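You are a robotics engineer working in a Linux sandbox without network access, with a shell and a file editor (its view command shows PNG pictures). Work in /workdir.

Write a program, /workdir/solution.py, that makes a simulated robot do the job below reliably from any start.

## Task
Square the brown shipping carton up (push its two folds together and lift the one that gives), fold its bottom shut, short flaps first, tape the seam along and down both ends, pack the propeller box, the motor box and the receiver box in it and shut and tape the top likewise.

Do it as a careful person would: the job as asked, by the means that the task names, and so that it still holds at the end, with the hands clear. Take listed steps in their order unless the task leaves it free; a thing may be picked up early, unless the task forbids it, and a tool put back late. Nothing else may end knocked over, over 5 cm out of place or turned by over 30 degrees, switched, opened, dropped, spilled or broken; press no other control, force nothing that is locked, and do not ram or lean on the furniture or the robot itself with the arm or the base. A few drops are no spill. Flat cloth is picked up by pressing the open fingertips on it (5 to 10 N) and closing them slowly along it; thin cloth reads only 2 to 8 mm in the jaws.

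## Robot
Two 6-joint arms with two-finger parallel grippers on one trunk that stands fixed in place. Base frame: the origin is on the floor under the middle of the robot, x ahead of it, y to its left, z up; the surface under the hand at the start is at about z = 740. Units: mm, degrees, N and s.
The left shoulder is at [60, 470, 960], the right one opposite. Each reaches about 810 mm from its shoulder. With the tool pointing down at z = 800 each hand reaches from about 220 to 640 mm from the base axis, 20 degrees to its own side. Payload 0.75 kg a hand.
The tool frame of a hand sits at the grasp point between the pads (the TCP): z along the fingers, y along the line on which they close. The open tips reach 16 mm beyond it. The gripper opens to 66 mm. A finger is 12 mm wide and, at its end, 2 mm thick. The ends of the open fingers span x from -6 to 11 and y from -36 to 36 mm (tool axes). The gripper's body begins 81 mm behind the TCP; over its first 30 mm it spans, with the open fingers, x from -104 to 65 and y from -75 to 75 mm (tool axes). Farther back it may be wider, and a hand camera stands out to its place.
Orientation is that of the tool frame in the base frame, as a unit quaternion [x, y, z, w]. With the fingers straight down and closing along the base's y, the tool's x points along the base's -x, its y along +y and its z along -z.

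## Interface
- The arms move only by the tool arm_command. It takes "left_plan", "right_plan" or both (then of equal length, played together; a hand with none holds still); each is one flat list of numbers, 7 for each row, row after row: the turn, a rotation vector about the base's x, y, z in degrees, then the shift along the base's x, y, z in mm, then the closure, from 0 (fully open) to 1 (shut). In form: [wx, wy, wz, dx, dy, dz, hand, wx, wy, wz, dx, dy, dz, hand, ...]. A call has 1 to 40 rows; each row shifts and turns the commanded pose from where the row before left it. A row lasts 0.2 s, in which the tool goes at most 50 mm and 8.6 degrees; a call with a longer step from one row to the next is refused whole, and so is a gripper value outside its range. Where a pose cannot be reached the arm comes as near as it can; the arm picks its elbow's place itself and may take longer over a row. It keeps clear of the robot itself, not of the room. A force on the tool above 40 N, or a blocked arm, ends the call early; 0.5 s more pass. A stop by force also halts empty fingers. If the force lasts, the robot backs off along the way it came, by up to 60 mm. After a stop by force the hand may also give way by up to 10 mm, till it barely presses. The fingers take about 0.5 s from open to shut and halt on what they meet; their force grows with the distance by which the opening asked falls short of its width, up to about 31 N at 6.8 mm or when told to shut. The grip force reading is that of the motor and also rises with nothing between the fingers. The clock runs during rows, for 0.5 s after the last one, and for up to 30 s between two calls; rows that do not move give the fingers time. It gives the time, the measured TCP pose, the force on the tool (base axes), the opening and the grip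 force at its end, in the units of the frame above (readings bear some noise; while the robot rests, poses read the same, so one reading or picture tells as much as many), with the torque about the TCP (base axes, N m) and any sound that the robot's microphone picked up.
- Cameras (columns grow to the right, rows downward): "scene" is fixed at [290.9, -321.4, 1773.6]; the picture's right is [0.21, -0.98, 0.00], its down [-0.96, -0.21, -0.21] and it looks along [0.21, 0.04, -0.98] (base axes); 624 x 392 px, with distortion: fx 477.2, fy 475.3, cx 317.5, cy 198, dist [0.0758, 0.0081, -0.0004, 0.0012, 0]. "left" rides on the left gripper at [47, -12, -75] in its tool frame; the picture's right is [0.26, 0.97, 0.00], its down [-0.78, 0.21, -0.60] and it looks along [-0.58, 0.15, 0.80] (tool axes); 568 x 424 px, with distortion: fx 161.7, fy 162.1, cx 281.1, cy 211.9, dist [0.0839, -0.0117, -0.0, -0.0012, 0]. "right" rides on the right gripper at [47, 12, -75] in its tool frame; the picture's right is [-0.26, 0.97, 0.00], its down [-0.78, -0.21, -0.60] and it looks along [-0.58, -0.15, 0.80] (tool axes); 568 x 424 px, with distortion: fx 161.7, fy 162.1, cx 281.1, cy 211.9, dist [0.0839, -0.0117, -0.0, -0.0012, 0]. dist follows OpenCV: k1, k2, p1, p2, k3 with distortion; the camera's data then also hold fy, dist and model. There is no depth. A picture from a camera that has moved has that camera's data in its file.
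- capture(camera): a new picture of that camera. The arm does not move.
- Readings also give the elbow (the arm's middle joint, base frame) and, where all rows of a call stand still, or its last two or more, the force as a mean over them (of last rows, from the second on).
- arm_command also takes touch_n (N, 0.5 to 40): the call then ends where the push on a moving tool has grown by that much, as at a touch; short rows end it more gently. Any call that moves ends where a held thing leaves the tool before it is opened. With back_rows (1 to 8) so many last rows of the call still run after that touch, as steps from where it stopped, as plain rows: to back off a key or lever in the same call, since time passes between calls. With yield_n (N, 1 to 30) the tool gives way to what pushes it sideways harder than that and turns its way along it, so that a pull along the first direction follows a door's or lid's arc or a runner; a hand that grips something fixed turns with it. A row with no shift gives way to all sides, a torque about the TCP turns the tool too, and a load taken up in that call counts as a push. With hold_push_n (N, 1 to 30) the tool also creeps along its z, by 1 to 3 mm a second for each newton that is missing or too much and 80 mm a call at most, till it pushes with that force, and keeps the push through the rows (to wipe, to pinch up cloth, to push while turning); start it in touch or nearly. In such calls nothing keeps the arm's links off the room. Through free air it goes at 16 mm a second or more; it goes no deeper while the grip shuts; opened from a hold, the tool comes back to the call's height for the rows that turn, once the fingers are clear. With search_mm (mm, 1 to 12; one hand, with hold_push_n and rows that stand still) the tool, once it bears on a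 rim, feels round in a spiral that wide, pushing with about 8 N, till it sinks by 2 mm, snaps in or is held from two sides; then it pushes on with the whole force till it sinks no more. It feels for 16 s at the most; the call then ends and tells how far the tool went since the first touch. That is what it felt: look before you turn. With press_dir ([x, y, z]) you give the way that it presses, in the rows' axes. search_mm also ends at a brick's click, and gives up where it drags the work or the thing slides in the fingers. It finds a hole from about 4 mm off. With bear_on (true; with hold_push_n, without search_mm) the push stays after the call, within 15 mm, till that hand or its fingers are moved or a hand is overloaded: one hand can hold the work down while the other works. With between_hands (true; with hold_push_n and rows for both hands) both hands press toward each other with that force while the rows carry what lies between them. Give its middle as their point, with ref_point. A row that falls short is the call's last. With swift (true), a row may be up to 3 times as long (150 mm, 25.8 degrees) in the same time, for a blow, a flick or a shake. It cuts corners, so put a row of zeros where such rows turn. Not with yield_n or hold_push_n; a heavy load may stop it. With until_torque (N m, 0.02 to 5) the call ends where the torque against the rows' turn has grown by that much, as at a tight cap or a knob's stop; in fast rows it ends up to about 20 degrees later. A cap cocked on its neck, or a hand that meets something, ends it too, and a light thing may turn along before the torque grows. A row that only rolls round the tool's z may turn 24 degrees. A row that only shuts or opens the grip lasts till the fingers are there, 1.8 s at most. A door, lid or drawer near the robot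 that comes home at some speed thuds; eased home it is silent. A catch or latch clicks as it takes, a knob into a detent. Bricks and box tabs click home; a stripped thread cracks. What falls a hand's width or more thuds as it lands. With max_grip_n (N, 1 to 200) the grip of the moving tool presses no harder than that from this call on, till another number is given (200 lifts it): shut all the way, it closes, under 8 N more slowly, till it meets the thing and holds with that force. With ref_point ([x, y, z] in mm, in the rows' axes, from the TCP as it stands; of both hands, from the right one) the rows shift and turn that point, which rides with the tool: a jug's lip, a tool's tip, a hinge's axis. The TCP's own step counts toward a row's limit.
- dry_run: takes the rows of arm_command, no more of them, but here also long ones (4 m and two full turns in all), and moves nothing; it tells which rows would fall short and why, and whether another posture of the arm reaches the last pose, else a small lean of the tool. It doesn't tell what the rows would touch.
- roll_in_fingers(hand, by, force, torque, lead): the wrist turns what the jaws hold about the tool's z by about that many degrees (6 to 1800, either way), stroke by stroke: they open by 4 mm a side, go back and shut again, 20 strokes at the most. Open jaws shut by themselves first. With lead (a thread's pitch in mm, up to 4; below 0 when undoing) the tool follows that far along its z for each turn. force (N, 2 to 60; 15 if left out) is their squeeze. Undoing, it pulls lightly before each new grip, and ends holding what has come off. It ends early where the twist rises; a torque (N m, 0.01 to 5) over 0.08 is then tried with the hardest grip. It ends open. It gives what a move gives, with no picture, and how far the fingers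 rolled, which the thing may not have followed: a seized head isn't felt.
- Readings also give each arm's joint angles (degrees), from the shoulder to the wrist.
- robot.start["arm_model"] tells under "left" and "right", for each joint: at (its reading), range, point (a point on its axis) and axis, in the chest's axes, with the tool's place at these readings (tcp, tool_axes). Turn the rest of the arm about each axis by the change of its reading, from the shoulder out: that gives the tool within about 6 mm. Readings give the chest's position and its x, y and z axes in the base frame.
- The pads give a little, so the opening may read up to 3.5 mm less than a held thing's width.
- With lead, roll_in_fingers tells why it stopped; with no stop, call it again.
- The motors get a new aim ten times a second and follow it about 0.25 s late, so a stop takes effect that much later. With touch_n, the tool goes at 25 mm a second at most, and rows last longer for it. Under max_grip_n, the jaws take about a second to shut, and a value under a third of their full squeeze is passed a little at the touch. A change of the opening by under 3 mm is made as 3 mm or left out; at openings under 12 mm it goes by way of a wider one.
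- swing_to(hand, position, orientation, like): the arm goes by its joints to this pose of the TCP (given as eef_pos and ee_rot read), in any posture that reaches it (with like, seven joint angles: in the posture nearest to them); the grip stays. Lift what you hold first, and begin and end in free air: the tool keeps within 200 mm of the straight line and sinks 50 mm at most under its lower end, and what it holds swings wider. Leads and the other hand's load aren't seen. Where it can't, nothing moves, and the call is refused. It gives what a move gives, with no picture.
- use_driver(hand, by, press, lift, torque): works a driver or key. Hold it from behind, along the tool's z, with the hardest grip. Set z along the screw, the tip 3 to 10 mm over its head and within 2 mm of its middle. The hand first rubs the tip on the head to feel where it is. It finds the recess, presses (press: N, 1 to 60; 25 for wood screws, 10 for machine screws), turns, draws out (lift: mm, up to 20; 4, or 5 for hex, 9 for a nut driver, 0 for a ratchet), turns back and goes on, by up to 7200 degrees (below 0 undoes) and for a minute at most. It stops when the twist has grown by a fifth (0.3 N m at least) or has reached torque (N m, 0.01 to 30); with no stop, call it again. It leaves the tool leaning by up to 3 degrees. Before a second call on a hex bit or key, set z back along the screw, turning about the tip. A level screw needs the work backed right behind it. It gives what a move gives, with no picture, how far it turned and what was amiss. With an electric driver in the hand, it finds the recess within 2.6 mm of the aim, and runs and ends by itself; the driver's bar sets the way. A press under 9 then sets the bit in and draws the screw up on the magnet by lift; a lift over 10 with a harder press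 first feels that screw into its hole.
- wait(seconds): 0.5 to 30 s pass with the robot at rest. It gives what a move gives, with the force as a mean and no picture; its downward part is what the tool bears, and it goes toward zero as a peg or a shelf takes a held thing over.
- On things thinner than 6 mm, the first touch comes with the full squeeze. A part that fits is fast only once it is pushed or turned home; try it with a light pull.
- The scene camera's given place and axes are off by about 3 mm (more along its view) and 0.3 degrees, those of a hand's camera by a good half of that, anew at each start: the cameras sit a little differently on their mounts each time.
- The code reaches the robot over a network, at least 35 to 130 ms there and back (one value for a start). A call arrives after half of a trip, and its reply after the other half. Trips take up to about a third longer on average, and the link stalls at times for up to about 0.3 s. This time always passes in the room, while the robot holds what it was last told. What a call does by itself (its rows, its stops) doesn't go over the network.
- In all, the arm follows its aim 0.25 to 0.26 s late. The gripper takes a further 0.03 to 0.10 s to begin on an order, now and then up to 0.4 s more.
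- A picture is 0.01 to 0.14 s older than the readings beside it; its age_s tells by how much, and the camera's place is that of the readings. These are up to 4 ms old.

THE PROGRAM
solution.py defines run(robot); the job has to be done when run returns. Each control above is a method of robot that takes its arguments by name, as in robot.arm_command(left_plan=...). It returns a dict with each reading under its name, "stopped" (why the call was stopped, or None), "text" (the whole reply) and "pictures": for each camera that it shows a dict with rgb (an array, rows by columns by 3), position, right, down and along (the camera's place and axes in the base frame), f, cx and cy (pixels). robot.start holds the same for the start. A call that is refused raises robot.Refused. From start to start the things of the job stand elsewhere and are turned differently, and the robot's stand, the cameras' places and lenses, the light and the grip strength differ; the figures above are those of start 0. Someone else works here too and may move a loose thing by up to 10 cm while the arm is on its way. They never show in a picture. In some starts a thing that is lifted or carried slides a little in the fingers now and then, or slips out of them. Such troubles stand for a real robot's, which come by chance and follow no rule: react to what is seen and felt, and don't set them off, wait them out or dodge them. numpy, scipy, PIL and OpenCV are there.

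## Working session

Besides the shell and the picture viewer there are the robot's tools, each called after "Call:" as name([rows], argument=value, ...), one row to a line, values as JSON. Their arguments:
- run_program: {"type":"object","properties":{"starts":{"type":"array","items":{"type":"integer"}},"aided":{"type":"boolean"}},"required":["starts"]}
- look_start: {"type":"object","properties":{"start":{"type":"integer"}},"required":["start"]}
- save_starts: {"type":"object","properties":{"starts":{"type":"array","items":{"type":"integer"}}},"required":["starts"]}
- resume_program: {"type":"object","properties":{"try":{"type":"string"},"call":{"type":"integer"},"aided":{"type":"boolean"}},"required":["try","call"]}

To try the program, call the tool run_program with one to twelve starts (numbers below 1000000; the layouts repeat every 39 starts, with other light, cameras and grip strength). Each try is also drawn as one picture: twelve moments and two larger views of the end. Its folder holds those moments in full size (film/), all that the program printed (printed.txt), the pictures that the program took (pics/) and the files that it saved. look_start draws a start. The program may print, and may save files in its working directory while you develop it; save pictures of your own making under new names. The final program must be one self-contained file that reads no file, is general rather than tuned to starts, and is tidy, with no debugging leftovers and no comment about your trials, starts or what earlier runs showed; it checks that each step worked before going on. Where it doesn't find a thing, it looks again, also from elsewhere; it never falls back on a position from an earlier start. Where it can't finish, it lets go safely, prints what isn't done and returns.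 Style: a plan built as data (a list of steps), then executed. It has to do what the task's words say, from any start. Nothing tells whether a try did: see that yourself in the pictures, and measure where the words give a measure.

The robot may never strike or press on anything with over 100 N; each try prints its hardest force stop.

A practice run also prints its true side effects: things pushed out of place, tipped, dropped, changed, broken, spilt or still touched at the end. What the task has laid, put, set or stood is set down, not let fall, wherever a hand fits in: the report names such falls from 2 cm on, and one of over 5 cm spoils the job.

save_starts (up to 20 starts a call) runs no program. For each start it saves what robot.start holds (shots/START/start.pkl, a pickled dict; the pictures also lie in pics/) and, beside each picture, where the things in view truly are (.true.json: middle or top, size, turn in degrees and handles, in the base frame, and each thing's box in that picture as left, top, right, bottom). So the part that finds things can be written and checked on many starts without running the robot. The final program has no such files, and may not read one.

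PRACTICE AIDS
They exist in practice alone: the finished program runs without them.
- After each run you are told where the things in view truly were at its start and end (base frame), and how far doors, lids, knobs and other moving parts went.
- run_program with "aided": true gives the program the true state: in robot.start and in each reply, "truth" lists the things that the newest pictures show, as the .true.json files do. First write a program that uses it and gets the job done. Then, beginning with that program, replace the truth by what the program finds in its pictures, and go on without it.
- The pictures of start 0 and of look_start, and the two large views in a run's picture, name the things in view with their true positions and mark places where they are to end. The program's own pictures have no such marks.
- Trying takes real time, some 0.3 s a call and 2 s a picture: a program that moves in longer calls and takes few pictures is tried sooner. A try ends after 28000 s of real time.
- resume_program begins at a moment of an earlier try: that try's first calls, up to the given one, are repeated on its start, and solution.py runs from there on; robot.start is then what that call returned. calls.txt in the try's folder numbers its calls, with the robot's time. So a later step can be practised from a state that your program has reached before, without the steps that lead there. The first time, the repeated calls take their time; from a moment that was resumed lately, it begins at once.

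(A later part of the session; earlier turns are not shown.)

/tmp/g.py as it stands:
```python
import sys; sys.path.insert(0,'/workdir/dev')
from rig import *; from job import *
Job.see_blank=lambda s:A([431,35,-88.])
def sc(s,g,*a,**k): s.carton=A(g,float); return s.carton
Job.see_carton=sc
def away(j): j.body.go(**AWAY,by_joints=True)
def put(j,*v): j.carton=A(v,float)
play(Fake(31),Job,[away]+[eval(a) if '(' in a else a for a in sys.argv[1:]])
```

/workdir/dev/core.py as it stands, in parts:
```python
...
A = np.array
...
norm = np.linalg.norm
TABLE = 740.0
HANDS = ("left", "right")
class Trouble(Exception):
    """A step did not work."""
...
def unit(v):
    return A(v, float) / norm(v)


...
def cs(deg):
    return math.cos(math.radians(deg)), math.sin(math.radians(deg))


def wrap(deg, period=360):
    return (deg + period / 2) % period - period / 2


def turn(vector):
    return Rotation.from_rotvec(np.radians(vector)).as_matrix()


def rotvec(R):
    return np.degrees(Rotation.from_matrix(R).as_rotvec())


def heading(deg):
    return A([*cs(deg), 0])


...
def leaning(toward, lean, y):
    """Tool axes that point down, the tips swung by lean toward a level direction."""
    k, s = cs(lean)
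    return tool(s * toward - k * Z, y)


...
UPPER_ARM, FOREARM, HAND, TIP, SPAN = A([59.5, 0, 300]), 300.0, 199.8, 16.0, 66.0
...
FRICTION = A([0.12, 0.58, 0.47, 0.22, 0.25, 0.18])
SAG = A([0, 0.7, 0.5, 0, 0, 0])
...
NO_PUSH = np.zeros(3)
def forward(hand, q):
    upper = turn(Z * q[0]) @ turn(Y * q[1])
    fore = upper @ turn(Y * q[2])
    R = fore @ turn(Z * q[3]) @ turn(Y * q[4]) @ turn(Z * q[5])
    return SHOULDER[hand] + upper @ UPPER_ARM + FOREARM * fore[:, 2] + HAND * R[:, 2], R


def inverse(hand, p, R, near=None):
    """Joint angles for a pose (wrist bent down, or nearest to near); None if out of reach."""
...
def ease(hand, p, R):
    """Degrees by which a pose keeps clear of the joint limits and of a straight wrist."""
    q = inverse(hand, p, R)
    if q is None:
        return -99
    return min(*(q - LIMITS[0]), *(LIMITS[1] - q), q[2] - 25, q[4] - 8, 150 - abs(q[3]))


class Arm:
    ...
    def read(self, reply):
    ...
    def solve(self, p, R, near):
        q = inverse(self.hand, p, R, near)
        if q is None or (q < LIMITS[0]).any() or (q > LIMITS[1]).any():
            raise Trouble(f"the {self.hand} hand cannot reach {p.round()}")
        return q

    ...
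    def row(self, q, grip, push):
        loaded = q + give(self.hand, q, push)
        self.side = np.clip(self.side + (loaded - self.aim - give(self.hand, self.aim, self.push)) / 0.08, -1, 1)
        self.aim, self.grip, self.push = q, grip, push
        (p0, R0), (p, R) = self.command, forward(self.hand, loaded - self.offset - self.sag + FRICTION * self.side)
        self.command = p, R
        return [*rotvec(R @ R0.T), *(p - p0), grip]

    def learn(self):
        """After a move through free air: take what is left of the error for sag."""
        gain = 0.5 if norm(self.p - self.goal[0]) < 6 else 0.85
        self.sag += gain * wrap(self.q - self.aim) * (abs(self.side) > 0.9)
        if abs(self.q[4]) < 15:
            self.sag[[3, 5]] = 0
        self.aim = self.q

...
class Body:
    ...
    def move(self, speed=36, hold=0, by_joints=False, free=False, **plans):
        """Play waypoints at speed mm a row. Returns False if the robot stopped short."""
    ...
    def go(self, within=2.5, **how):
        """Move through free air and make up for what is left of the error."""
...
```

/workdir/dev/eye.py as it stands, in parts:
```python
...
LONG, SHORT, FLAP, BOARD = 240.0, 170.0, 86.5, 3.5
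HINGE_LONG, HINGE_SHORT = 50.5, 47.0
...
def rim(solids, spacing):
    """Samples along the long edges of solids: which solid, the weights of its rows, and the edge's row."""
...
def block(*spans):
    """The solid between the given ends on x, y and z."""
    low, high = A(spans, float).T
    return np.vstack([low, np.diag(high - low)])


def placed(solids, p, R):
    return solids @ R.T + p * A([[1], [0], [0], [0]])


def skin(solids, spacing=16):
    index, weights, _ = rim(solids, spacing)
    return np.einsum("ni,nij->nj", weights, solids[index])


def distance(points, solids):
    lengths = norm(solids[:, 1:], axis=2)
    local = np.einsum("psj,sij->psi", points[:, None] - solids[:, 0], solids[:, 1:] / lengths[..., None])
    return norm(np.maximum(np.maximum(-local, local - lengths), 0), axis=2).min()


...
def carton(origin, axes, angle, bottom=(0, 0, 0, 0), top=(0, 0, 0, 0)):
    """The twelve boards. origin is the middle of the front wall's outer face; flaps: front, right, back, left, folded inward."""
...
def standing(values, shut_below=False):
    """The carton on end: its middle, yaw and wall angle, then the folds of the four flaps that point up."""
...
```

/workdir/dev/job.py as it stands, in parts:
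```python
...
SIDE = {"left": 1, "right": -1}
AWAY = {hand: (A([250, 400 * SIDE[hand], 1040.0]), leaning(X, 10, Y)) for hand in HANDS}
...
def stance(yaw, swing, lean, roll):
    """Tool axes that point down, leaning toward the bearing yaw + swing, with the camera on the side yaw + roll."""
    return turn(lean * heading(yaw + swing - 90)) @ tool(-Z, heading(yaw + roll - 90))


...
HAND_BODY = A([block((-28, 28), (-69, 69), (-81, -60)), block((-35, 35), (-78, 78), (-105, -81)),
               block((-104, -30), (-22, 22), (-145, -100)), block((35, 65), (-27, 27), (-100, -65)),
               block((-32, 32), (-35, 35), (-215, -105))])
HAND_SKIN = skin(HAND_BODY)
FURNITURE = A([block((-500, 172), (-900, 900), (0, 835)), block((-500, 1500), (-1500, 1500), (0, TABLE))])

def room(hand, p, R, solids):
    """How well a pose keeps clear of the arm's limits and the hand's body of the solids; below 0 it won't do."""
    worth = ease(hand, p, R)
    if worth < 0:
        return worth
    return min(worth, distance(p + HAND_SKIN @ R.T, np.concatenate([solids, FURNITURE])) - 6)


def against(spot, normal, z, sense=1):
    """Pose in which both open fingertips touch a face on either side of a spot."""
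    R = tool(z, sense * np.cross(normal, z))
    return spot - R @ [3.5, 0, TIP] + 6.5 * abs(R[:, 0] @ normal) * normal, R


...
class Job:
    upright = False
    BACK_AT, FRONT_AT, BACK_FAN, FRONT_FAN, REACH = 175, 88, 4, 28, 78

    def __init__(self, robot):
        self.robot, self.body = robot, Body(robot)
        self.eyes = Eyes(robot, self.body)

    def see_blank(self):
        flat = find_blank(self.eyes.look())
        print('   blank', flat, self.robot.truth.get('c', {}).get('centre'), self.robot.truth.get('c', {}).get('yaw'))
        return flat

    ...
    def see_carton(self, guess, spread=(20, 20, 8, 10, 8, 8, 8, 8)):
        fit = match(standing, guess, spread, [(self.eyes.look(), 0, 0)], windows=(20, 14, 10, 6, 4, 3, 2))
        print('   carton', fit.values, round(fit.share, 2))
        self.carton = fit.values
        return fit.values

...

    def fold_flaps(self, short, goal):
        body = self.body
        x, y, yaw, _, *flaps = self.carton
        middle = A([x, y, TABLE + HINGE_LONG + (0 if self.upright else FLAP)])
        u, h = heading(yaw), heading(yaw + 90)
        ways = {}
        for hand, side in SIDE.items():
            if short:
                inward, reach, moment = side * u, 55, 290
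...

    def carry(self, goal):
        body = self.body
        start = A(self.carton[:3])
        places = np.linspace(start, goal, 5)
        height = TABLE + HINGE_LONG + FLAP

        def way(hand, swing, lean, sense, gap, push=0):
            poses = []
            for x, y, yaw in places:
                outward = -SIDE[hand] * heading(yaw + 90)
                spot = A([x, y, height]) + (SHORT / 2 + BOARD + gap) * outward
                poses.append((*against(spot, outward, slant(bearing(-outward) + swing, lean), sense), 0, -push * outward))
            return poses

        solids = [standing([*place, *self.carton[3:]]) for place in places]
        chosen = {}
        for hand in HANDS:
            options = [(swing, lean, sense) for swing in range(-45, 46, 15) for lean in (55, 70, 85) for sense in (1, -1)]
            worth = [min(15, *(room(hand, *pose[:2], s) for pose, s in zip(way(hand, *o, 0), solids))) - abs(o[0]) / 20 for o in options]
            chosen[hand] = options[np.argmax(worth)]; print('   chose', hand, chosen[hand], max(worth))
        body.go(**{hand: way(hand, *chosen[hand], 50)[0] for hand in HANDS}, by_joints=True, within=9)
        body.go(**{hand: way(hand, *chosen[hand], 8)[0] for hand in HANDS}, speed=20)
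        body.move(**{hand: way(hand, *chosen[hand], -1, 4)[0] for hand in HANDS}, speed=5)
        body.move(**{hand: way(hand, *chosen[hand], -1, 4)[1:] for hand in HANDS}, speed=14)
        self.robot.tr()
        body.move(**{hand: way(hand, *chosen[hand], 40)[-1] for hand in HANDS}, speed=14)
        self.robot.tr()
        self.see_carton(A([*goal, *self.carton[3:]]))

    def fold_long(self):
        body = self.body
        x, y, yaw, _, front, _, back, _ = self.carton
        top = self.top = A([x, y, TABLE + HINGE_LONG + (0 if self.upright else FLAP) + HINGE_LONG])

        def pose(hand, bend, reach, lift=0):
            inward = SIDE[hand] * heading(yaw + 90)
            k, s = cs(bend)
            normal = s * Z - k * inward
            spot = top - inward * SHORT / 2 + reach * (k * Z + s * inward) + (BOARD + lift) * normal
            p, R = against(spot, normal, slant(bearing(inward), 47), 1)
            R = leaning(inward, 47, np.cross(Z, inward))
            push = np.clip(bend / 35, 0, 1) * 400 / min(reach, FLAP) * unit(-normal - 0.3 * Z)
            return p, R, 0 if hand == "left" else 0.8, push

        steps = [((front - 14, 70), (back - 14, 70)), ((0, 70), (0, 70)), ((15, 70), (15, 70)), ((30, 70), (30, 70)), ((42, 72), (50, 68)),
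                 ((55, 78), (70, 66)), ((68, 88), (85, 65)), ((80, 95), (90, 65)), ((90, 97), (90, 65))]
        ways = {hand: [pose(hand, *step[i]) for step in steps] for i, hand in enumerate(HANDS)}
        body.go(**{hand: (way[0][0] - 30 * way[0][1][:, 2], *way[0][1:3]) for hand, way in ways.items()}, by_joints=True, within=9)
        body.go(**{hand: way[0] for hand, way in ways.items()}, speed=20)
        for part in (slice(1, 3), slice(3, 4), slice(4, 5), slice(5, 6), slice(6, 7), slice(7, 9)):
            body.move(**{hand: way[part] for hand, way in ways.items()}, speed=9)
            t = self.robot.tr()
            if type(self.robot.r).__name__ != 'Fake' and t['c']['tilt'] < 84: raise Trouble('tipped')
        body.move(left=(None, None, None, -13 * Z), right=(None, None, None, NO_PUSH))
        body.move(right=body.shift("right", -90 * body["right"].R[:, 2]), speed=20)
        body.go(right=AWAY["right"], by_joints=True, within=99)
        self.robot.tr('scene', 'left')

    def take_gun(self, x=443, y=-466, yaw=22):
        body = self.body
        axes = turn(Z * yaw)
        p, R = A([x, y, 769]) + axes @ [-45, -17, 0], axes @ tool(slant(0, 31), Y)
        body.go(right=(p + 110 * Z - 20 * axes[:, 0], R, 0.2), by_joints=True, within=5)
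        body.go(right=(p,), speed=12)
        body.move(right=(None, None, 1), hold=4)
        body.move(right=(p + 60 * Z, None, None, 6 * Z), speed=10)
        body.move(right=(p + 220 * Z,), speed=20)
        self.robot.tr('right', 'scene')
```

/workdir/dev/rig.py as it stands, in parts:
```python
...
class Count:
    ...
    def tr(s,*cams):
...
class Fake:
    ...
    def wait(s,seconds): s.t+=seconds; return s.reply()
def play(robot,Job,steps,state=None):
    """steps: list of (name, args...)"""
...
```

View /workdir/runs/045_start31/film.png

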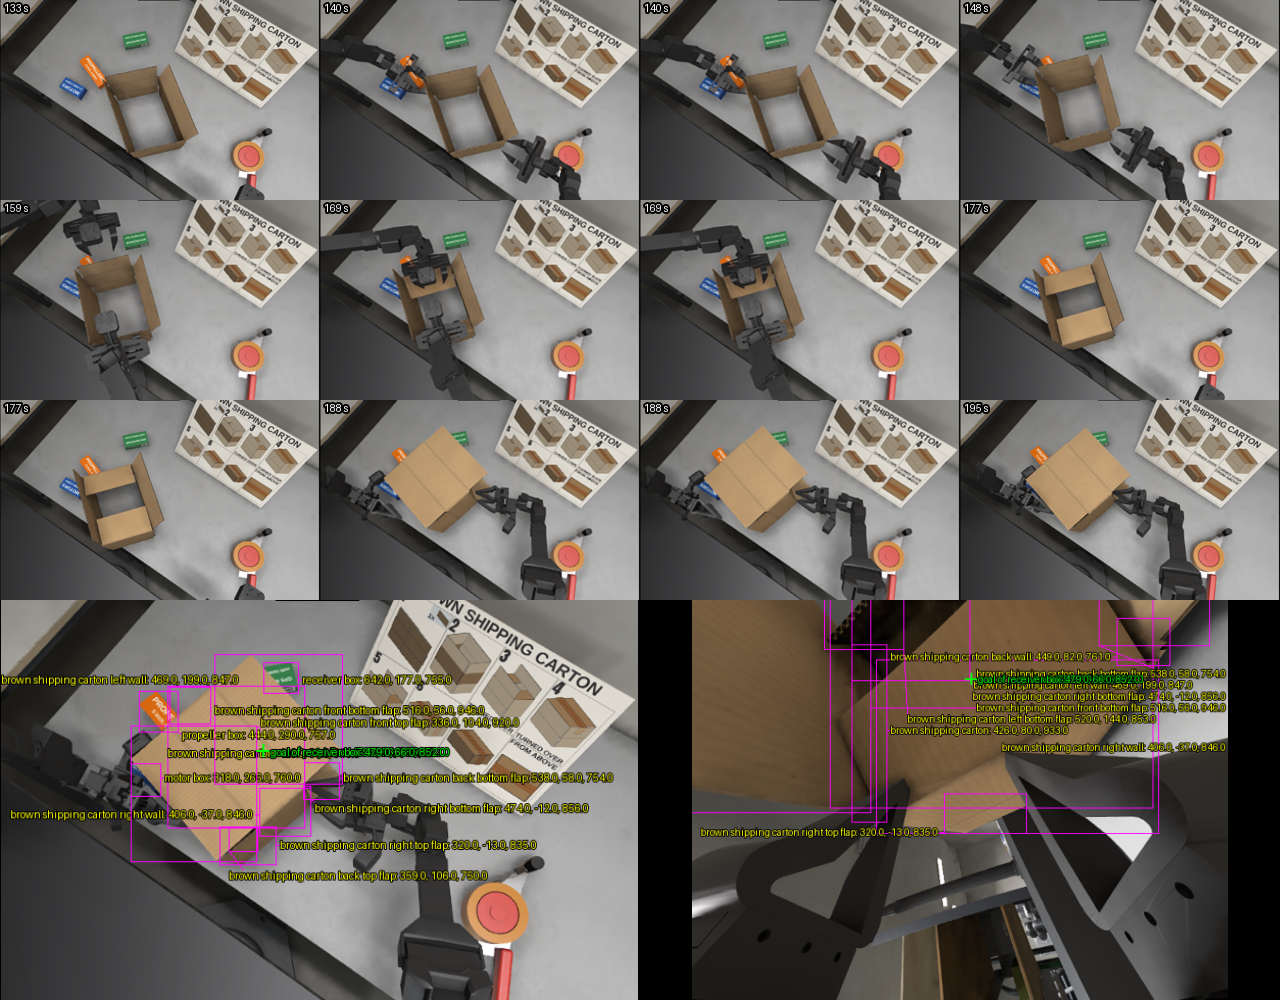

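```bash
cd /workdir; tail -4 runs/045*/calls.txt | cut -c1-400; cat > /tmp/t.py <<'E'
import sys; sys.path.insert(0,'/workdir/dev')
from rig import *; from job import *
S=standing([354.5,32.3,-127.2,87.5,-1,90,-25,68])
for h,q1 in (('left',[-42,28,149,-139,83,93]),('right',[24,58,66,87,86,154])):
    q0=inverse(h,*AWAY[h])
    for q in np.linspace(q0,q1,9):
        p,R=forward(h,q); print(h,p.round(),round(distance(np.vstack([p+HAND_SKIN@R.T,p+16*R[:,2]+33*R[:,1],p+16*R[:,2]-33*R[:,1]]),S)))
E
python3 /tmp/t.py; grep -rn "blocked" runs/*/log.txt | cut -c1-220 | tail -5
```

```text
141 189.1 s arm_command
142 191.0 s arm_command
143 193.0 s arm_command
144 194.6 s arm_command
left [ 250.  400. 1040.] 199
left [ 217.  339. 1001.] 160
left [182. 285. 983.] 102
left [157. 237. 980.] 77
left [147. 195. 983.] 61
left [156. 160. 980.] 47
left [179. 136. 964.] 39
left [209. 125. 930.] 43
left [240. 133. 881.] 54
right [ 250. -400. 1040.] 246
right [ 272. -347. 1038.] 200
right [ 297. -294. 1032.] 142
right [ 324. -243. 1022.] 85
right [ 353. -195. 1007.] 38
right [ 384. -152.  986.] 28
right [ 415. -115.  959.] 3
right [445. -87. 925.] 16
right [473. -68. 884.] 51
runs/008_start3/log.txt:34:   STOP stopped in row 4 (right hand): the arm was blocked (hand on something outside); the commanded pose is now the measured one
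runs/012_start20/log.txt:23:   STOP stopped in row 8 (right hand): the arm was blocked (hand on something outside); the commanded pose is now the measured one
runs/012_start20/log.txt:31:   STOP stopped in row 16 (right hand): the arm was blocked (hand on something outside); the commanded pose is now the measured one
runs/040_start31/log.txt:18:[121 130s] stopped in row 3 (right hand): the arm was blocked; the comm L p[404 69 887] e[0 0 0] r[0 0 0] F[-1 2 2] w51 R p[420 -230 887] e[0 0 0] r[0 0 0] F[11 -1 -5] w50
runs/045_start31/log.txt:13:[144 195s] stopped in row 6 (right hand): the arm was blocked (hand on  L p[286 112 878] e[0 0 0] r[0 0 0] F[2 -1 0] w66 R p[456 -61 876] e[0 0 0] r[0 0 0] F[5 1 -2] w66
```

```bash
cd /workdir; python3 - <<'E'
s=open('dev/core.py').read()
s=s.replace('''        (p0, R0), (p, R) = self.command, forward(self.hand, loaded - self.offset - self.sag + FRICTION * self.side)
        self.command = p, R
        return [*rotvec(R @ R0.T), *(p - p0), grip]
''','''        (p0, R0), (p, R) = self.command, forward(self.hand, loaded - self.offset - self.sag + FRICTION * self.side)
        step = np.r_[rotvec(R @ R0.T), p - p0]
        step /= max(1, norm(step[:3]) / 8.5, norm(step[3:]) / 49)
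        self.command = p0 + step[3:], turn(step[:3]) @ R0
        return [*step, grip]
''')
s=s.replace('''        self.sag += gain * wrap(self.q - self.aim) * (abs(self.side) > 0.9)
''','''        self.sag = np.clip(self.sag + gain * wrap(self.q - self.aim) * (abs(self.side) > 0.9), SAG - 1.5, SAG + 1.5)
''')
open('dev/core.py','w').write(s)
s=open('dev/job.py').read()
s=s.replace('''HAND_SKIN = skin(HAND_BODY)
''','''FINGERS = A([block((-8, 12), (-42, 42), (-20, 16)), block((-22, 22), (-60, 60), (-60, -20))])
HAND_SKIN = skin(HAND_BODY)
''')
s=s.replace('''def against(''','''def limb(hand, q, load):
    """The solids of a forearm and its hand with what it holds."""
    p, R = forward(hand, q)
    forearm = A([block((-30, 30), (-30, 30), (-FOREARM, 0))])
    return np.concatenate([placed(np.concatenate([HAND_BODY, FINGERS, *load]), p, R),
                           placed(forearm, p - HAND * R[:, 2], turn(Z * q[0]) @ turn(Y * (q[1] + q[2])))])


def route(hand, start, end, load, solids):
    """Joint angles to pass through so that the arm gets from start to end clear of the solids."""
    index, weights, _ = rim(limb(hand, start, load), 30)

    def gap(q):
        return distance(np.einsum("ni,nij->nj", weights, limb(hand, q, load)[index]), solids)

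    def clear(a, b):
        count = int(abs((b - a) * [1, 1, 1, 0.6, 0.6, 0.3]).max() / 2.5) + 2
        for q in rng.permutation(np.linspace(a, b, count)):
            if gap(q) < min(30, *(0.8 * g + norm((q - e)[:5]) / 3 for e, g in ends)):
                return False
        return True

    rng, ends = np.random.default_rng(0), [(q, gap(q)) for q in (start, end)]
    if clear(start, end):
        return [end]
    for spread in np.linspace(0.3, 2, 400):
        vias = np.linspace(start, end, 4)[1:3] + spread * (rng.normal(size=(2, 6)) * 7 + rng.normal(size=6) * 10 - [0, 12, 0, 0, 0, 0])
        way = [start, *vias, end]
        if all(q[4] > 15 and ease(hand, *forward(hand, q)) > 5 for q in vias) and all(map(clear, way, way[1:])):
            return way[1:]
    raise Trouble(f"the {hand} hand finds no free way")


def against(''')
s=s.replace('''    def see_blank(self):''','''    def obstacles(self):
        return np.concatenate([FURNITURE, standing(self.carton, self.upright)])

    def travel(self, within=9, **goals):
        """Take the hands to far poses, one after the other, round whatever is in the way."""
        body = self.body
        for hand, (p, R, *rest) in goals.items():
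            other = HANDS[hand == "left"]
            solids = np.concatenate([self.obstacles(), limb(other, body[other].q, self.loads[other])])
            way = route(hand, body[hand].aim, body[hand].solve(p, R, None), self.loads[hand], solids); print('   route', hand, len(way))
            body.go(**{hand: [(*forward(hand, q), *rest[:1]) for q in way]}, by_joints=True, within=within)

    def see_blank(self):''')
s=s.replace("    upright = False\n","    upright, loads = False, {'left': [], 'right': []}\n")
s=s.replace('''for lean in (55, 70, 85) for sense in (1, -1)]
            worth = [min(15, *(room(hand, *pose[:2], s) for pose, s in zip(way(hand, *o, 0), solids))) - abs(o[0]) / 20 for o in options]''','''for lean in (40, 50, 60, 72, 85) for sense in (1, -1)]
            worth = [min(12, *(room(hand, *pose[:2], s) for pose, s in zip(way(hand, *o, 0), solids))) - abs(o[0]) / 20 - o[1] / 20 for o in options]''')
s=s.replace('''        body.go(**{hand: way(hand, *chosen[hand], 50)[0] for hand in HANDS}, by_joints=True, within=9)''','''        self.travel(**{hand: way(hand, *chosen[hand], 50)[0] for hand in HANDS})''')
s=s.replace('''        body.go(**{hand: (way[0][0] - 30 * way[0][1][:, 2], *way[0][1:3]) for hand, way in ways.items()}, by_joints=True, within=9)''','''        self.travel(**{hand: (way[0][0] - 30 * way[0][1][:, 2], *way[0][1:3]) for hand, way in ways.items()})''')
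s=s.replace('''        body.go(right=(p + 110 * Z - 20 * axes[:, 0], R, 0.2), by_joints=True, within=5)''','''        self.travel(right=(p + 110 * Z - 20 * axes[:, 0], R, 0.2), within=5)''')
s=s.replace('''        body.go(right=AWAY["right"], by_joints=True, within=99)
        self.robot.tr('scene', 'left')''','''        self.carton[4:] = 90
        self.travel(right=AWAY["right"], within=99)
        self.robot.tr('scene', 'left')''')
s=s.replace("height = TABLE + HINGE_LONG + FLAP\n","height = TABLE + HINGE_LONG + FLAP + 15\n")
open('dev/job.py','w').write(s)
E
time python3 /tmp/g.py "(put,354.5,32.3,-127.2,87.5,-1,90,-25,68)" "('carry',(380,-100,-165))" fold_long take_gun | grep -v "^\[" | cut -c1-150
```

```text
== away
        hh 188 plat 204 tab 299 thing 999 l[-24 -36 126   4  81 -25] q6>81 r[ 24 -36 126  -4  81  25] q6>81
== put 354.5 32.3 -127.2 87.5 -1 90 -25 68
== carry (380, -100, -165)
   chose left (30, 60, 1) 7.5
   chose right (-30, 85, 1) 6.25
   route left 1
        hh 421 plat 30 tab 125 thing 999 l[-91  16 126  75  63  93] q6>63
   route right 3
        hh 283 plat 30 tab 78 thing 999 r[ 24  58  64  86  86 -23] q6>82
        hh 199 plat 30 tab 78 thing 999 l[-85  19 120  77  60  97] q6>60 r[ 28  54  71  89  83 -27] q6>83
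        hh 159 plat 32 tab 77 thing 999 l[-84  20 118  78  60  98] q6>60 r[ 31  54  73  89  82 -28] q6>82
        hh 159 plat 33 tab 77 thing 999 l[-65  23 112 129  22  88] q6>22 r[ 15  29 131 116  76 -64] q6>75
        hh 199 plat 51 tab 78 thing 999 l[-63  18 122 138  24  79] q6>23 r[  6  30 130 109  78 -62] q6>77
== fold_long
   route left 1
        hh 262 plat 56 tab 78 thing 999 l[-50   6 102 -36  33  49] q6>25
   route right 3
        hh 291 plat 161 tab 95 thing 999 r[   9   13   97   47   81 -108] q6>73
        hh 247 plat 163 tab 241 thing 999 l[-51  11 100 -37  30  50] q6>30 r[  12   14   99   49   77 -109] q6>77
        hh 139 plat 164 tab 244 thing 999 l[-53  17  90 -31  32  43] q6>30 r[  21   13   97   50   73 -101] q6>73
        hh 99 plat 156 tab 251 thing 999 l[-54  21  86 -30  32  41] q6>32 r[  25   14   97   50   70 -100] q6>70
        hh 66 plat 146 tab 239 thing 999 l[-55  24  83 -29  32  39] q6>32 r[ 28  15  97  51  67 -99] q6>67
        hh 46 plat 144 tab 219 thing 999 l[-56  28  77 -26  34  36] q6>33 r[  29   17   98   52   64 -100] q6>64
        hh 32 plat 142 tab 203 thing 999 l[-56  32  72 -25  34  34] q6>34 r[  29   19   99   52   62 -102] q6>62
        hh 21 plat 124 tab 196 thing 999 l[-57  37  69 -26  32  35] q6>32 r[  29   19  100   53   62 -103] q6>61
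        hh 28 plat 117 tab 174 thing 999 l[-57  38  70 -25  32  35] q6>32 r[  29   18   99   54   62 -103] q6>62
        hh 43 plat 117 tab 174 thing 999 r[  20   12   96   49   74 -101] q6>64
   route right 1
        hh 97 plat 117 tab 174 thing 999 r[ 24 -36 126  -4  81  25] q6>75
== take_gun
   route right 1
        hh 223 plat 108 tab 142 thing 999 r[-18  -5 140  46  27 -78] q6>27
        hh 315 plat 101 tab 32 thing 999 r[ -15   20  140  107   19 -140] q6>18
        hh 317 plat 101 tab 32 thing 999 r[ -15   20  140  107   19 -140] q6>19
        hh 313 plat 102 tab 43 thing 999 r[-15   7 139  68  20 -99] q6>18
        hh 315 plat 117 tab 117 thing 999 r[-15 -15 125  26  47 -51] q6>22
real	0m1.125s
user	0m1.182s
sys	0m0.068s
```

Call:
resume_program(try="044_start31", call=136, aided=true)

```text
start 31: the program ran to its end; ended at 246 s after 43 calls; force stops 1, the hardest at 40 N; side effects: spares gun is still touched; picture: runs/046_start31/film.png
truly, at the start (base frame, mm): brown shipping carton middle [416.0, -46.0, 742.0], turned -87.0 degrees; propeller box middle [431.0, 207.0, 757.0], turned -108.0 degrees; brown shipping carton inside top [371.0, -48.0, 828.0], turned -87.0 degrees; motor box middle [327.0, 258.0, 760.0], turned 94.0 degrees; receiver box middle [642.0, 177.0, 755.0], turned 137.0 degrees; brown shipping carton left bottom flap middle [324.0, -15.0, 749.0], turned to 0.0 degrees (shut 90.0, open 0.0); brown shipping carton front bottom flap middle [322.0, -50.0, 742.0], turned to 0.0 degrees (shut 90.0, open 0.0); brown shipping carton left wall middle [414.0, -11.0, 749.0], turned to 2.0 degrees (shut 90.0, open 0.0); brown shipping carton back bottom flap middle [330.0, -220.0, 752.0], turned to 0.0 degrees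 (shut 90.0, open 0.0); brown shipping carton left top flap middle [504.0, -6.0, 749.0], turned to 0.0 degrees (shut 90.0, open 0.0); brown shipping carton back wall middle [424.0, -215.0, 752.0], turned to 178.0 degrees (shut 90.0, open 0.0); brown shipping carton front top flap middle [510.0, -41.0, 742.0], turned to 0.0 degrees (shut 90.0, open 0.0); brown shipping carton back top flap middle [518.0, -211.0, 752.0], turned to 0.0 degrees (shut 90.0, open 0.0)
truly, at the end (base frame, mm): brown shipping carton middle [384.0, -46.0, 876.0], turned -171.0 degrees; propeller box middle [430.0, 234.0, 757.0], turned -109.0 degrees; brown shipping carton inside top [398.0, -132.0, 921.0], turned -171.0 degrees; motor box middle [327.0, 258.0, 760.0], turned 94.0 degrees; receiver box middle [642.0, 177.0, 755.0], turned 137.0 degrees; brown shipping carton front bottom flap middle [384.0, -47.0, 970.0], turned to 1.1 degrees (shut 90.0, open 0.0); red tape gun middle [445.0, -468.0, 982.0], turned 21.0 degrees; brown shipping carton left bottom flap middle [475.0, -118.0, 939.0], turned to 68.0 degrees (shut 90.0, open 0.0); brown shipping carton left wall middle [515.0, -113.0, 876.0], turned to 87.9 degrees (shut 90.0, open 0.0); brown shipping carton front top flap middle [384.0, -46.0, 783.0], turned to -0.2 degrees (shut 90.0, open 0.0); brown shipping carton right bottom flap middle [316.0, -146.0, 935.0], turned to 73.9 degrees (shut 90.0, open 0.0); brown shipping carton left top flap middle [516.0, -113.0, 787.0], turned to -1.0 degrees (shut 90.0, open 0.0); brown shipping carton back bottom flap middle [406.0, -222.0, 970.0], turned to -4.4 degrees (shut 90.0, open 0.0); brown shipping carton back wall middle [406.0, -218.0, 876.0], turned to 92.1 degrees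 (shut 90.0, open 0.0); brown shipping carton right wall middle [275.0, -151.0, 876.0], turned to 87.9 degrees (shut 90.0, open 0.0); brown shipping carton back top flap middle [405.0, -217.0, 783.0], turned to 1.3 degrees (shut 90.0, open 0.0)
truly, parts that move: brown shipping carton left bottom flap turns from 90 (shut) to 0 (open) degrees: 0 at the start, 0 to 68.3 on the way, 68 at the end; brown shipping carton front bottom flap turns from 90 (shut) to 0 (open) degrees: 0 at the start, -1.4 to 6.5 on the way, 1.1 at the end; brown shipping carton left wall turns from 90 (shut) to 0 (open) degrees: 2 at the start, 2 to 90 on the way, 87.9 at the end; brown shipping carton back bottom flap turns from 90 (shut) to 0 (open) degrees: 0 at the start, -24.7 to 6.6 on the way, -4.4 at the end; brown shipping carton left top flap turns from 90 (shut) to 0 (open) degrees: 0 at the start, -1 to 0 on the way, -1 at the end; brown shipping carton back wall turns from 90 (shut) to 0 (open) degrees: 178 at the start, 90 to 178 on the way, 92.1 at the end; brown shipping carton front top flap turns from 90 (shut) to 0 (open) degrees: 0 at the start, -1 to 0.7 on the way, -0.2 at the end; brown shipping carton back top flap turns from 90 (shut) to 0 (open) degrees: 0 at the start, 0 to 4.2 on the way, 1.3 at the end
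```

```bash
cd /workdir; dev/L
```

```text
/workdir/runs/046_start31
== see_carton [ 354.5   32.3 -127.2   87.5   -1.    90.   -25.    68. ]
   carton [ 354.4   32.5 -127.1   87.5   -1.    96.6  -25.3   65.4] 0.88
   saved 137
== carry (380, -100, -165)
   chose left (30, 60, 1) 7.5
   chose right (-30, 85, 1) 6.25
   route left 1
[138 185s]  L p[227 120 897] e[0 -3 -1] r[0 0 0] F[0 -1 3] w66
   route right 3
[139 190s]  R p[476 -64 887] e[-1 2 -5] r[-1 0 1] F[-14 -5 4] w66
[140 191s]  L p[259 100 893] e[0 2 -5] r[1 1 0] F[-1 7 3] w66 R p[443 -43 883] e[0 -1 -10] r[-1 1 0] F[14 6 -8] w66
[141 192s]  L p[261 99 896] e[1 1 -3] r[1 0 0] F[1 1 -5] w66 R p[443 -42 891] e[0 -1 -2] r[0 0 0] F[13 6 -7] w66
[142 193s]  L p[260 98 896] e[1 0 -2] r[0 0 0] F[0 -7 -4] w66
[143 194s]  L p[265 91 898] e[-2 -2 0] r[0 0 -1] F[-6 10 4] w66 R p[438 -38 892] e[2 -2 -1] r[0 0 -1] F[15 2 -7] w66
[144 197s]  L p[349 2 897] e[2 1 -1] r[0 0 0] F[-5 11 3] w66 R p[403 -204 894] e[0 0 1] r[0 0 0] F[8 -3 -9] w66
    truth [365.0, -14.0, 877.0] -167.0 89 BBF=-25 LBF=68 RBF=74 BW=93 LW=87 RW=87
[146 199s]  L p[337 42 896] e[0 1 -2] r[1 0 0] F[4 -7 -5] w66 R p[414 -243 897] e[0 0 4] r[0 -1 0] F[-6 0 3] w66
    truth [365.0, -13.0, 876.0] -168.0 90 BBF=-25 LBF=68 RBF=74 BW=93 LW=87 RW=87
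   carton [ 381.2  -96.8 -167.8   87.1   -1.9  101.3  -24.2   64.4] 0.78
   saved 148
== fold_long
   route left 1
[149 206s]  L p[349 50 1017] e[-1 1 -4] r[1 0 0] F[1 -3 -5] w66
   route right 3
[150 211s]  R p[414 -265 1008] e[-4 0 3] r[0 0 0] F[2 -1 -6] w13
[151 212s]  L p[354 29 1001] e[0 2 1] r[0 0 0] F[-4 5 1] w66 R p[413 -243 988] e[0 0 3] r[0 0 0] F[2 0 5] w13
[152 213s]  R p[413 -243 985] e[0 1 1] r[0 0 0] F[0 0 3] w13
[153 215s]  L p[368 -6 1000] e[5 5 -5] r[1 0 0] F[-10 16 -1] w66 R p[406 -192 1004] e[6 -10 -1] r[0 0 -1] F[-8 -10 0] w13
    truth [363.0, -15.0, 876.0] -168.0 90 BBF=6 fBF=6 LBF=68 RBF=74 BTF=2 BW=90 LW=90 RW=90
[155 217s]  L p[386 -9 985] e[19 21 -14] r[3 0 0] F[-12 30 1] w66 R p[420 -198 994] e[25 -34 -5] r[-1 -1 -4] F[-4 -23 2] w12
    truth [364.0, -23.0, 876.0] -168.0 90 BBF=7 fBF=6 LBF=68 RBF=74 BTF=4 BW=90 LW=90 RW=90
[157 218s] stopped in row 3 (left hand): the force on the tool passed i L p[399 -8 973] e[0 0 0] r[0 0 0] F[5 -5 0] w66 R p[432 -202 983] e[0 0 0] r[0 0 0] F[9 1 -1] w13
    truth [365.0, -28.0, 876.0] -167.0 90 BBF=6 fBF=5 LBF=68 RBF=74 BW=91 LW=89 RW=89
[159 220s] stopped in row 9 (right hand): the arm was blocked (hand on  L p[417 -14 986] e[0 0 0] r[0 0 0] F[3 -2 2] w66 R p[443 -211 976] e[0 0 0] r[0 0 0] F[4 1 -2] w13
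    truth [367.0, -37.0, 876.0] -167.0 90 BBF=4 fBF=5 LBF=68 RBF=74 BTF=3 BW=90 LW=90 RW=90
[161 223s] stopped in row 9 (right hand): the arm was blocked (hand on  L p[432 -21 980] e[0 0 0] r[0 0 0] F[5 -4 2] w66 R p[453 -221 962] e[0 0 0] r[0 0 0] F[6 -1 -3] w1
    truth [369.0, -44.0, 883.0] -167.0 92 BBF=2 fBF=4 LBF=68 RBF=74 BTF=3 BW=91 LW=89 RW=89
[163 225s] stopped in row 9 (right hand): the arm was blocked (hand on  L p[447 -23 973] e[0 0 0] r[0 0 0] F[2 0 1] w66 R p[457 -229 959] e[0 0 0] r[0 0 0] F[2 -1 0] w13
    truth [384.0, -49.0, 876.0] -172.0 90 fBF=4 LBF=68 RBF=74 BTF=2 BW=91 LW=89 RW=89
[165 226s]  L p[442 -18 954] e[-5 5 -19] r[2 1 -1] F[0 0 2] w66 R p[455 -227 963] e[-1 2 4] r[0 -1 0] F[8 1 -3] w13
[166 228s]  R p[450 -285 1034] e[-2 6 9] r[0 -1 0] F[1 0 -6] w13
   route right 1
[167 232s]  R p[246 -394 1050] e[-4 6 10] r[0 -1 1] F[6 3 3] w13
    truth [384.0, -46.0, 876.0] -171.0 90 BBF=-4 LBF=68 RBF=74 BW=92 LW=88 RW=88
   saved 169
== take_gun
   route right 1
[170 235s]  R p[380 -511 882] e[-9 -5 3] r[-1 0 -1] F[2 -1 4] w53
[171 236s]  R p[389 -505 881] e[0 1 2] r[0 -1 0] F[-6 3 0] w53
[172 239s]  R p[405 -501 770] e[-2 -3 1] r[-1 0 0] F[-5 2 4] w53
[173 240s]  R p[407 -500 771] e[0 -2 2] r[0 0 0] F[-5 4 4] w53
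[174 240s]  R p[410 -501 772] e[2 -2 3] r[-1 -1 -1] F[-4 1 4] w53
[175 242s]  R p[409 -500 772] e[2 -2 3] r[0 0 0] F[-4 2 2] w22
[176 244s]  R p[408 -501 833] e[0 -2 4] r[0 0 0] F[0 1 -11] w22
[177 246s]  R p[409 -502 994] e[2 -4 5] r[-1 0 0] F[2 -1 -10] w22
    truth [384.0, -46.0, 876.0] -171.0 90 BBF=-4 LBF=68 RBF=74 BW=92 LW=88 RW=88
    roller [ 593. -463.  960.] [-129.9  402.7   32.1] psi 109 cant 56 tcp [-47. -19.   3.] slip [-2. -1.  5.]
   saved 179
```

```bash
cd /workdir; python3 - <<'E'
s=open('dev/job.py').read()
a=s.index("    def fold_flaps(self"); b=s.index("    def carry(self")
s=s[:a]+'''    def fold_short(self, goals=(135, 115), waits=(4, 14)):
        body = self.body
        x, y, yaw, _, *flaps = self.carton
        middle = A([x, y, TABLE + HINGE_LONG + (0 if self.upright else FLAP)])
        ways = {}
        for (hand, side), goal in zip(SIDE.items(), goals):
            inward = side * heading(yaw)
            hinge = middle - inward * (LONG + BOARD) / 2 + HINGE_SHORT * Z + 5 * heading(yaw + 90)
            R = stance(yaw, *{"left": (0, 25, 180), "right": (180, 25, 0)}[hand])
            ways[hand] = []
            for bend, reach in ((-12, 70), (0, 70), (15, 70), (30, 69), (45, 67), (65, 64), (85, 60), (105, 57), (goal, 55)):
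                k, s = cs(bend)
                normal = k * inward - s * Z
                tip = hinge + reach * (k * Z + s * inward) - 5 * normal
                ways[hand].append((tip - R @ [3.5, 0, TIP], R, 0, np.clip(bend / 35, 0, 1) * 290 / reach * unit(normal - 0.7 * Z)))
        self.travel(**{hand: (way[0][0] + 40 * Z, way[0][1], way[0][2]) for hand, way in ways.items()})
        body.go(**{hand: way[0] for hand, way in ways.items()}, speed=20)
        body.move(**{hand: way[1:] for hand, way in ways.items()}, speed=9)
        for (hand, way), seconds in zip(ways.items(), waits):
            self.robot.tr()
            self.robot.wait(seconds=seconds)
            self.robot.tr()
            body.move(**{hand: [way[6][:3] + (NO_PUSH,), (way[6][0] + 75 * Z,)]}, speed=14)
        self.carton[[5, 7]] = 90
        self.travel(**AWAY, within=99)
        self.robot.tr()
        self.see_carton(self.carton)

'''+s[b:]
open('dev/job.py','w').write(s)
E
cat > solution.py <<'E'
import sys; sys.path.insert(0,'/workdir/dev')
from rig import *; from job import *
def run(robot):
    play(robot,Job,['fold_short',('carry',(380,-100,-165))],'044_start31/119.pkl')
E
python3 /tmp/g.py "(put,349,32,-131,90,-1,0,-25,0)" fold_short | grep -v "^\[" | cut -c1-150
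```

```text
== away
        hh 188 plat 204 tab 299 thing 999 l[-24 -36 126   4  81 -25] q6>81 r[ 24 -36 126  -4  81  25] q6>81
== put 349 32 -131 90 -1 0 -25 0
== fold_short
   route left 1
        hh 439 plat 215 tab 310 thing 999 l[-31  36  42 -25 105  94] q6>82
   route right 1
        hh 186 plat 218 tab 313 thing 999 r[66  0 97 -8 60 20] q6>60
        hh 186 plat 178 tab 273 thing 999 l[-31  34  53 -25  97  98] q6>96 r[ 66   1 103  -9  53  21] q6>53
        hh 28 plat 82 tab 162 thing 999 l[-37  36  71 -25  77 100] q6>76 r[64 19 97 -9 42 20] q6>42
        hh 49 plat 82 tab 175 thing 999 l[-40  33  53 -25  95  89] q6>78
        hh 28 plat 95 tab 190 thing 999 r[63 15 81 -7 60 16] q6>44
   route left 3
        hh 36 plat 195 tab 290 thing 999 l[-24 -36 126   4  81 -25] q6>81
   route right 3
        hh 318 plat 207 tab 302 thing 999 r[ 24 -36 126  -4  81  25] q6>62
```

Call:
resume_program(try="044_start31", call=119, aided=true)

```text
start 31: the program ran to its end; ended at 211 s after 19 calls; force stops 0; side effects: none; picture: runs/047_start31/film.png
truly, at the start (base frame, mm): brown shipping carton middle [416.0, -46.0, 742.0], turned -87.0 degrees; propeller box middle [431.0, 207.0, 757.0], turned -108.0 degrees; brown shipping carton inside top [371.0, -48.0, 828.0], turned -87.0 degrees; motor box middle [327.0, 258.0, 760.0], turned 94.0 degrees; receiver box middle [642.0, 177.0, 755.0], turned 137.0 degrees; brown shipping carton left bottom flap middle [324.0, -15.0, 749.0], turned to 0.0 degrees (shut 90.0, open 0.0); brown shipping carton front bottom flap middle [322.0, -50.0, 742.0], turned to 0.0 degrees (shut 90.0, open 0.0); brown shipping carton left wall middle [414.0, -11.0, 749.0], turned to 2.0 degrees (shut 90.0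, open 0.0); brown shipping carton back bottom flap middle [330.0, -220.0, 752.0], turned to 0.0 degrees (shut 90.0, open 0.0); brown shipping carton left top flap middle [504.0, -6.0, 749.0], turned to 0.0 degrees (shut 90.0, open 0.0); brown shipping carton back wall middle [424.0, -215.0, 752.0], turned to 178.0 degrees (shut 90.0, open 0.0); brown shipping carton front top flap middle [510.0, -41.0, 742.0], turned to 0.0 degrees (shut 90.0, open 0.0); brown shipping carton back top flap middle [518.0, -211.0, 752.0], turned to 0.0 degrees (shut 90.0, open 0.0)
truly, at the end (base frame, mm): brown shipping carton middle [272.0, 69.0, 876.0], turned -127.0 degrees; propeller box middle [430.0, 234.0, 757.0], turned -109.0 degrees; brown shipping carton inside top [341.0, 16.0, 921.0], turned -127.0 degrees; motor box middle [327.0, 258.0, 760.0], turned 94.0 degrees; receiver box middle [642.0, 177.0, 755.0], turned 137.0 degrees; brown shipping carton front bottom flap middle [271.0, 69.0, 970.0], turned to -1.2 degrees (shut 90.0, open 0.0); brown shipping carton front top flap middle [272.0, 68.0, 783.0], turned to 0.8 degrees (shut 90.0, open 0.0); brown shipping carton left bottom flap middle [386.0, 77.0, 931.0], turned to 79.2 degrees (shut 90.0, open 0.0); brown shipping carton right bottom flap middle [291.0, -52.0, 936.0], turned to 72.8 degrees (shut 90.0, open 0.0); brown shipping carton right wall middle [265.0, -84.0, 876.0], turned to 87.7 degrees (shut 90.0, open 0.0); brown shipping carton left wall middle [413.0, 110.0, 876.0], turned to 87.7 degrees (shut 90.0, open 0.0); brown shipping carton right top flap middle [265.0, -83.0, 787.0], turned to 1.2 degrees (shut 90.0, open 0.0); brown shipping carton left top flap middle [413.0, 111.0, 787.0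], turned to -1.0 degrees (shut 90.0, open 0.0); brown shipping carton back wall middle [406.0, -42.0, 876.0], turned to 92.3 degrees (shut 90.0, open 0.0); brown shipping carton back top flap middle [405.0, -42.0, 783.0], turned to 0.3 degrees (shut 90.0, open 0.0); brown shipping carton back bottom flap middle [420.0, -53.0, 967.0], turned to -23.9 degrees (shut 90.0, open 0.0)
truly, parts that move: brown shipping carton left bottom flap turns from 90 (shut) to 0 (open) degrees: 0 at the start, -1.3 to 135.6 on the way, 79.2 at the end; brown shipping carton front bottom flap turns from 90 (shut) to 0 (open) degrees: 0 at the start, -1.2 to 0 on the way, -1.2 at the end; brown shipping carton left wall turns from 90 (shut) to 0 (open) degrees: 2 at the start, 2 to 131.3 on the way, 87.7 at the end; brown shipping carton back bottom flap turns from 90 (shut) to 0 (open) degrees: 0 at the start, -23.9 to 0 on the way, -23.9 at the end; brown shipping carton left top flap turns from 90 (shut) to 0 (open) degrees: 0 at the start, -1 to 0 on the way, -1 at the end; brown shipping carton back wall turns from 90 (shut) to 0 (open) degrees: 178 at the start, 48.7 to 178 on the way, 92.3 at the end; brown shipping carton front top flap turns from 90 (shut) to 0 (open) degrees: 0 at the start, 0 to 0.9 on the way, 0.8 at the end; brown shipping carton back top flap turns from 90 (shut) to 0 (open) degrees: 0 at the start, 0 to 0.8 on the way, 0.3 at the end
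```

```bash
cd /workdir; dev/L
```

```text
/workdir/runs/047_start31
== fold_short
   route left 1
[120 159s]  L p[446 136 1041] e[-1 -3 -6] r[0 0 0] F[-13 8 -6] w66
   route right 1
[121 162s]  R p[255 -82 1045] e[-3 -1 -2] r[0 0 0] F[-3 -8 -3] w66
[122 163s]  L p[447 138 1001] e[0 -1 -7] r[1 1 0] F[17 -10 2] w66 R p[257 -79 1007] e[-1 1 -1] r[0 0 0] F[-1 2 4] w66
[123 164s]  L p[446 138 1007] e[-1 -1 0] r[0 0 0] F[15 -10 3] w66
[124 165s]  R p[258 -81 1006] e[0 0 -2] r[0 0 0] F[4 10 1] w66
[125 170s]  L p[407 93 906] e[0 2 2] r[0 0 0] F[0 -4 7] w66 R p[305 -28 919] e[0 -1 -2] r[-1 0 0] F[3 5 6] w66
    truth [287.0, 87.0, 876.0] -127.0 90 BBF=-24 LBF=133 RBF=123 BW=92 LW=88 RW=88
    truth [287.0, 87.0, 876.0] -127.0 90 BBF=-24 LBF=136 RBF=124 BW=92 LW=88 RW=88
[129 177s]  L p[395 79 1029] e[-1 0 4] r[0 0 0] F[-9 8 -5] w66
    truth [271.0, 68.0, 876.0] -127.0 90 BBF=-24 LBF=91 RBF=114 BW=92 LW=88 RW=88
    truth [271.0, 68.0, 877.0] -127.0 90 BBF=-24 LBF=79 RBF=116 BW=92 LW=88 RW=88
[133 194s]  R p[310 -20 1021] e[0 1 -4] r[0 0 0] F[0 1 -5] w66
   route left 1
[134 199s]  L p[248 400 1047] e[-2 0 7] r[-1 -1 0] F[3 -2 4] w66
   route right 3
[135 203s]  R p[250 -400 1042] e[0 0 2] r[0 -1 0] F[4 2 2] w66
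    truth [272.0, 69.0, 876.0] -127.0 90 BBF=-24 LBF=79 RBF=73 BW=92 LW=88 RW=88
   carton [ 339.    15.6 -127.    87.3   -0.7   93.3  -24.6   89.6] 0.81
   saved 137
== carry (380, -100, -165)
   chose left (30, 60, 1) 7.5
   chose right (0, 50, -1) 8.628930102384693
   route left 1
[138 211s]  L p[209 105 895] e[-1 -1 -3] r[-1 1 0] F[0 1 4] w66
e(st[0],str) else st[0](job,*st[1:])
         ~~~~~~~~~~~~~~~~~~^^^^^^^^^
  File "/workdir/dev/job.py", line 315, in carry
    self.travel(**{hand: way(hand, *chosen[hand], 50)[0] for hand in HANDS})
    ~~~~~~~~~~~^^^^^^^^^^^^^^^^^^^^^^^^^^^^^^^^^^^^^^^^^^^^^^^^^^^^^^^^^^^^^
  File "/workdir/dev/job.py", line 135, in travel
    way = route(hand, body[hand].aim, body[hand].solve(p, R, None), self.loads[hand], solids); print('   route', hand, len(way))
                                      ~~~~~~~~~~~~~~~~^^^^^^^^^^^^
  File "/workdir/dev/core.py", line 157, in solve
    raise Trouble(f"the {self.hand} hand cannot reach {p.round()}")
core.Trouble: the right hand cannot reach [461. -76. 905.]
```

```bash
cd /workdir; python3 - <<'E'
s=open('dev/job.py').read()
a=s.index("    def fold_short(self"); b=s.index("    def carry(self")
s=s[:a]+'''    def fold_short(self, goal=160):
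        body = self.body
        x, y, yaw, _, *flaps = self.carton
        middle = A([x, y, TABLE + HINGE_LONG + (0 if self.upright else FLAP)])
        ways = {}
        for hand, side in SIDE.items():
            inward = side * heading(yaw)
            hinge = middle - inward * LONG / 2 + HINGE_SHORT * Z + 3 * heading(yaw + 90)
            ways[hand] = []
            for bend, reach, lean in ((-12, 70, 25), (0, 70, 25), (15, 70, 25), (30, 69, 25), (45, 67, 25), (65, 64, 25), (85, 60, 25),
                                      (105, 57, 23), (130, 55, 15), (goal, 55, 2)):
                k, s = cs(bend)
                normal = s * Z - k * inward
                R = leaning(inward, lean, heading(yaw - 90))
                tip = hinge + reach * (k * Z + s * inward) + (BOARD + 1 + 5.5 * abs(R[:, 0] @ normal)) * normal
                push = np.clip(bend / 35, 0, 1) * 240 / reach * (-normal - 0.6 * max(k, 0) * Z)
                ways[hand].append((tip - R @ [3.5, 0, TIP], R, 0, push))
        self.travel(**{hand: (way[0][0] + 40 * Z, way[0][1], way[0][2]) for hand, way in ways.items()})
        body.go(**{hand: way[0] for hand, way in ways.items()}, speed=20)
        body.move(**{hand: way[1:] for hand, way in ways.items()}, speed=9, hold=20)
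        self.robot.tr()
        body.move(**{hand: [way[8][:3] + (way[8][3] / 2,), way[7][:3] + (NO_PUSH,), way[6][:3], (way[6][0] + 75 * Z,)] for hand, way in ways.items()}, speed=14)
        self.carton[[5, 7]] = 90
        self.travel(**AWAY, within=99)
        self.robot.tr()
        self.see_carton(self.carton)

'''+s[b:]
s=s.replace('''zip(way(hand, *o, 0), solids))) - abs''','''zip(way(hand, *o, 0), solids)), room(hand, *way(hand, *o, 50)[0][:2], solids[0])) - abs''')
open('dev/job.py','w').write(s)
E
cat > solution.py <<'E'
import sys; sys.path.insert(0,'/workdir/dev')
from rig import *; from job import *
def run(robot):
    play(robot,Job,['fold_short',('carry',(380,-100,-165)),'fold_long','take_gun'],'044_start31/119.pkl')
E
sed -i "s/if type(self.robot.r).__name__ != 'Fake' and t\['c'\]\['tilt'\] < 84: raise Trouble('tipped')/if type(self.robot.r).__name__ != 'Fake' and norm(body['left'].p - body['left'].goal[0]) > 22: raise Trouble('jam')/" dev/job.py
python3 /tmp/g.py "(put,349,32,-131,90,-1,0,-25,0)" fold_short "('carry',(380,-100,-165))"| grep -v "^\[" | cut -c1-150
```

```text
== away
        hh 188 plat 204 tab 299 thing 999 l[-24 -36 126   4  81 -25] q6>81 r[ 24 -36 126  -4  81  25] q6>81
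== put 349 32 -131 90 -1 0 -25 0
== fold_short
   route left 1
        hh 464 plat 215 tab 309 thing 999 l[-30  36  44 -25 104 -85] q6>83
   route right 1
        hh 224 plat 217 tab 309 thing 999 r[67 -1 97 -9 60 21] q6>60
        hh 224 plat 177 tab 269 thing 999 l[-30  34  54 -25  96 -81] q6>96 r[ 67   0 103  -9  53  22] q6>52
        hh 42 plat 70 tab 160 thing 999 l[-44  35  71  -1  74 -94] q6>74 r[62 30 80  0 69 13] q6>47
        hh 42 plat 70 tab 160 thing 999 l[-44  35  71  -1  74 -94] q6>74 r[62 30 80  0 69 13] q6>69
        hh 43 plat 74 tab 166 thing 999 l[-39  32  54 -25  94 -90] q6>75 r[63 15 80 -7 61 17] q6>47
   route left 3
        hh 79 plat 197 tab 292 thing 999 l[-24 -36 126   4  81 -25] q6>81
   route right 3
        hh 319 plat 206 tab 301 thing 999 r[ 24 -36 126  -4  81  25] q6>63
== carry (380, -100, -165)
   chose left (30, 60, 1) 7.5
   chose right (-15, 72, 1) 7.1742397559986575
   route left 1
        hh 433 plat 30 tab 125 thing 999 l[-91  13 130  79  60  92] q6>60
   route right 3
        hh 281 plat 30 tab 97 thing 999 r[25 58 53 70 91 26] q6>83
        hh 197 plat 30 tab 97 thing 999 l[-85  17 124  81  57  95] q6>57 r[29 55 61 72 87 23] q6>86
        hh 157 plat 32 tab 97 thing 999 l[-84  18 122  82  57  96] q6>57 r[32 54 62 72 86 23] q6>86
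        hh 157 plat 33 tab 97 thing 999 l[-65  23 112 129  22  88] q6>22 r[ 14  26 120  90  68  -5] q6>68
        hh 198 plat 51 tab 97 thing 999 l[-63  18 122 138  24  79] q6>23 r[  6  26 119  84  72  -4] q6>70
```

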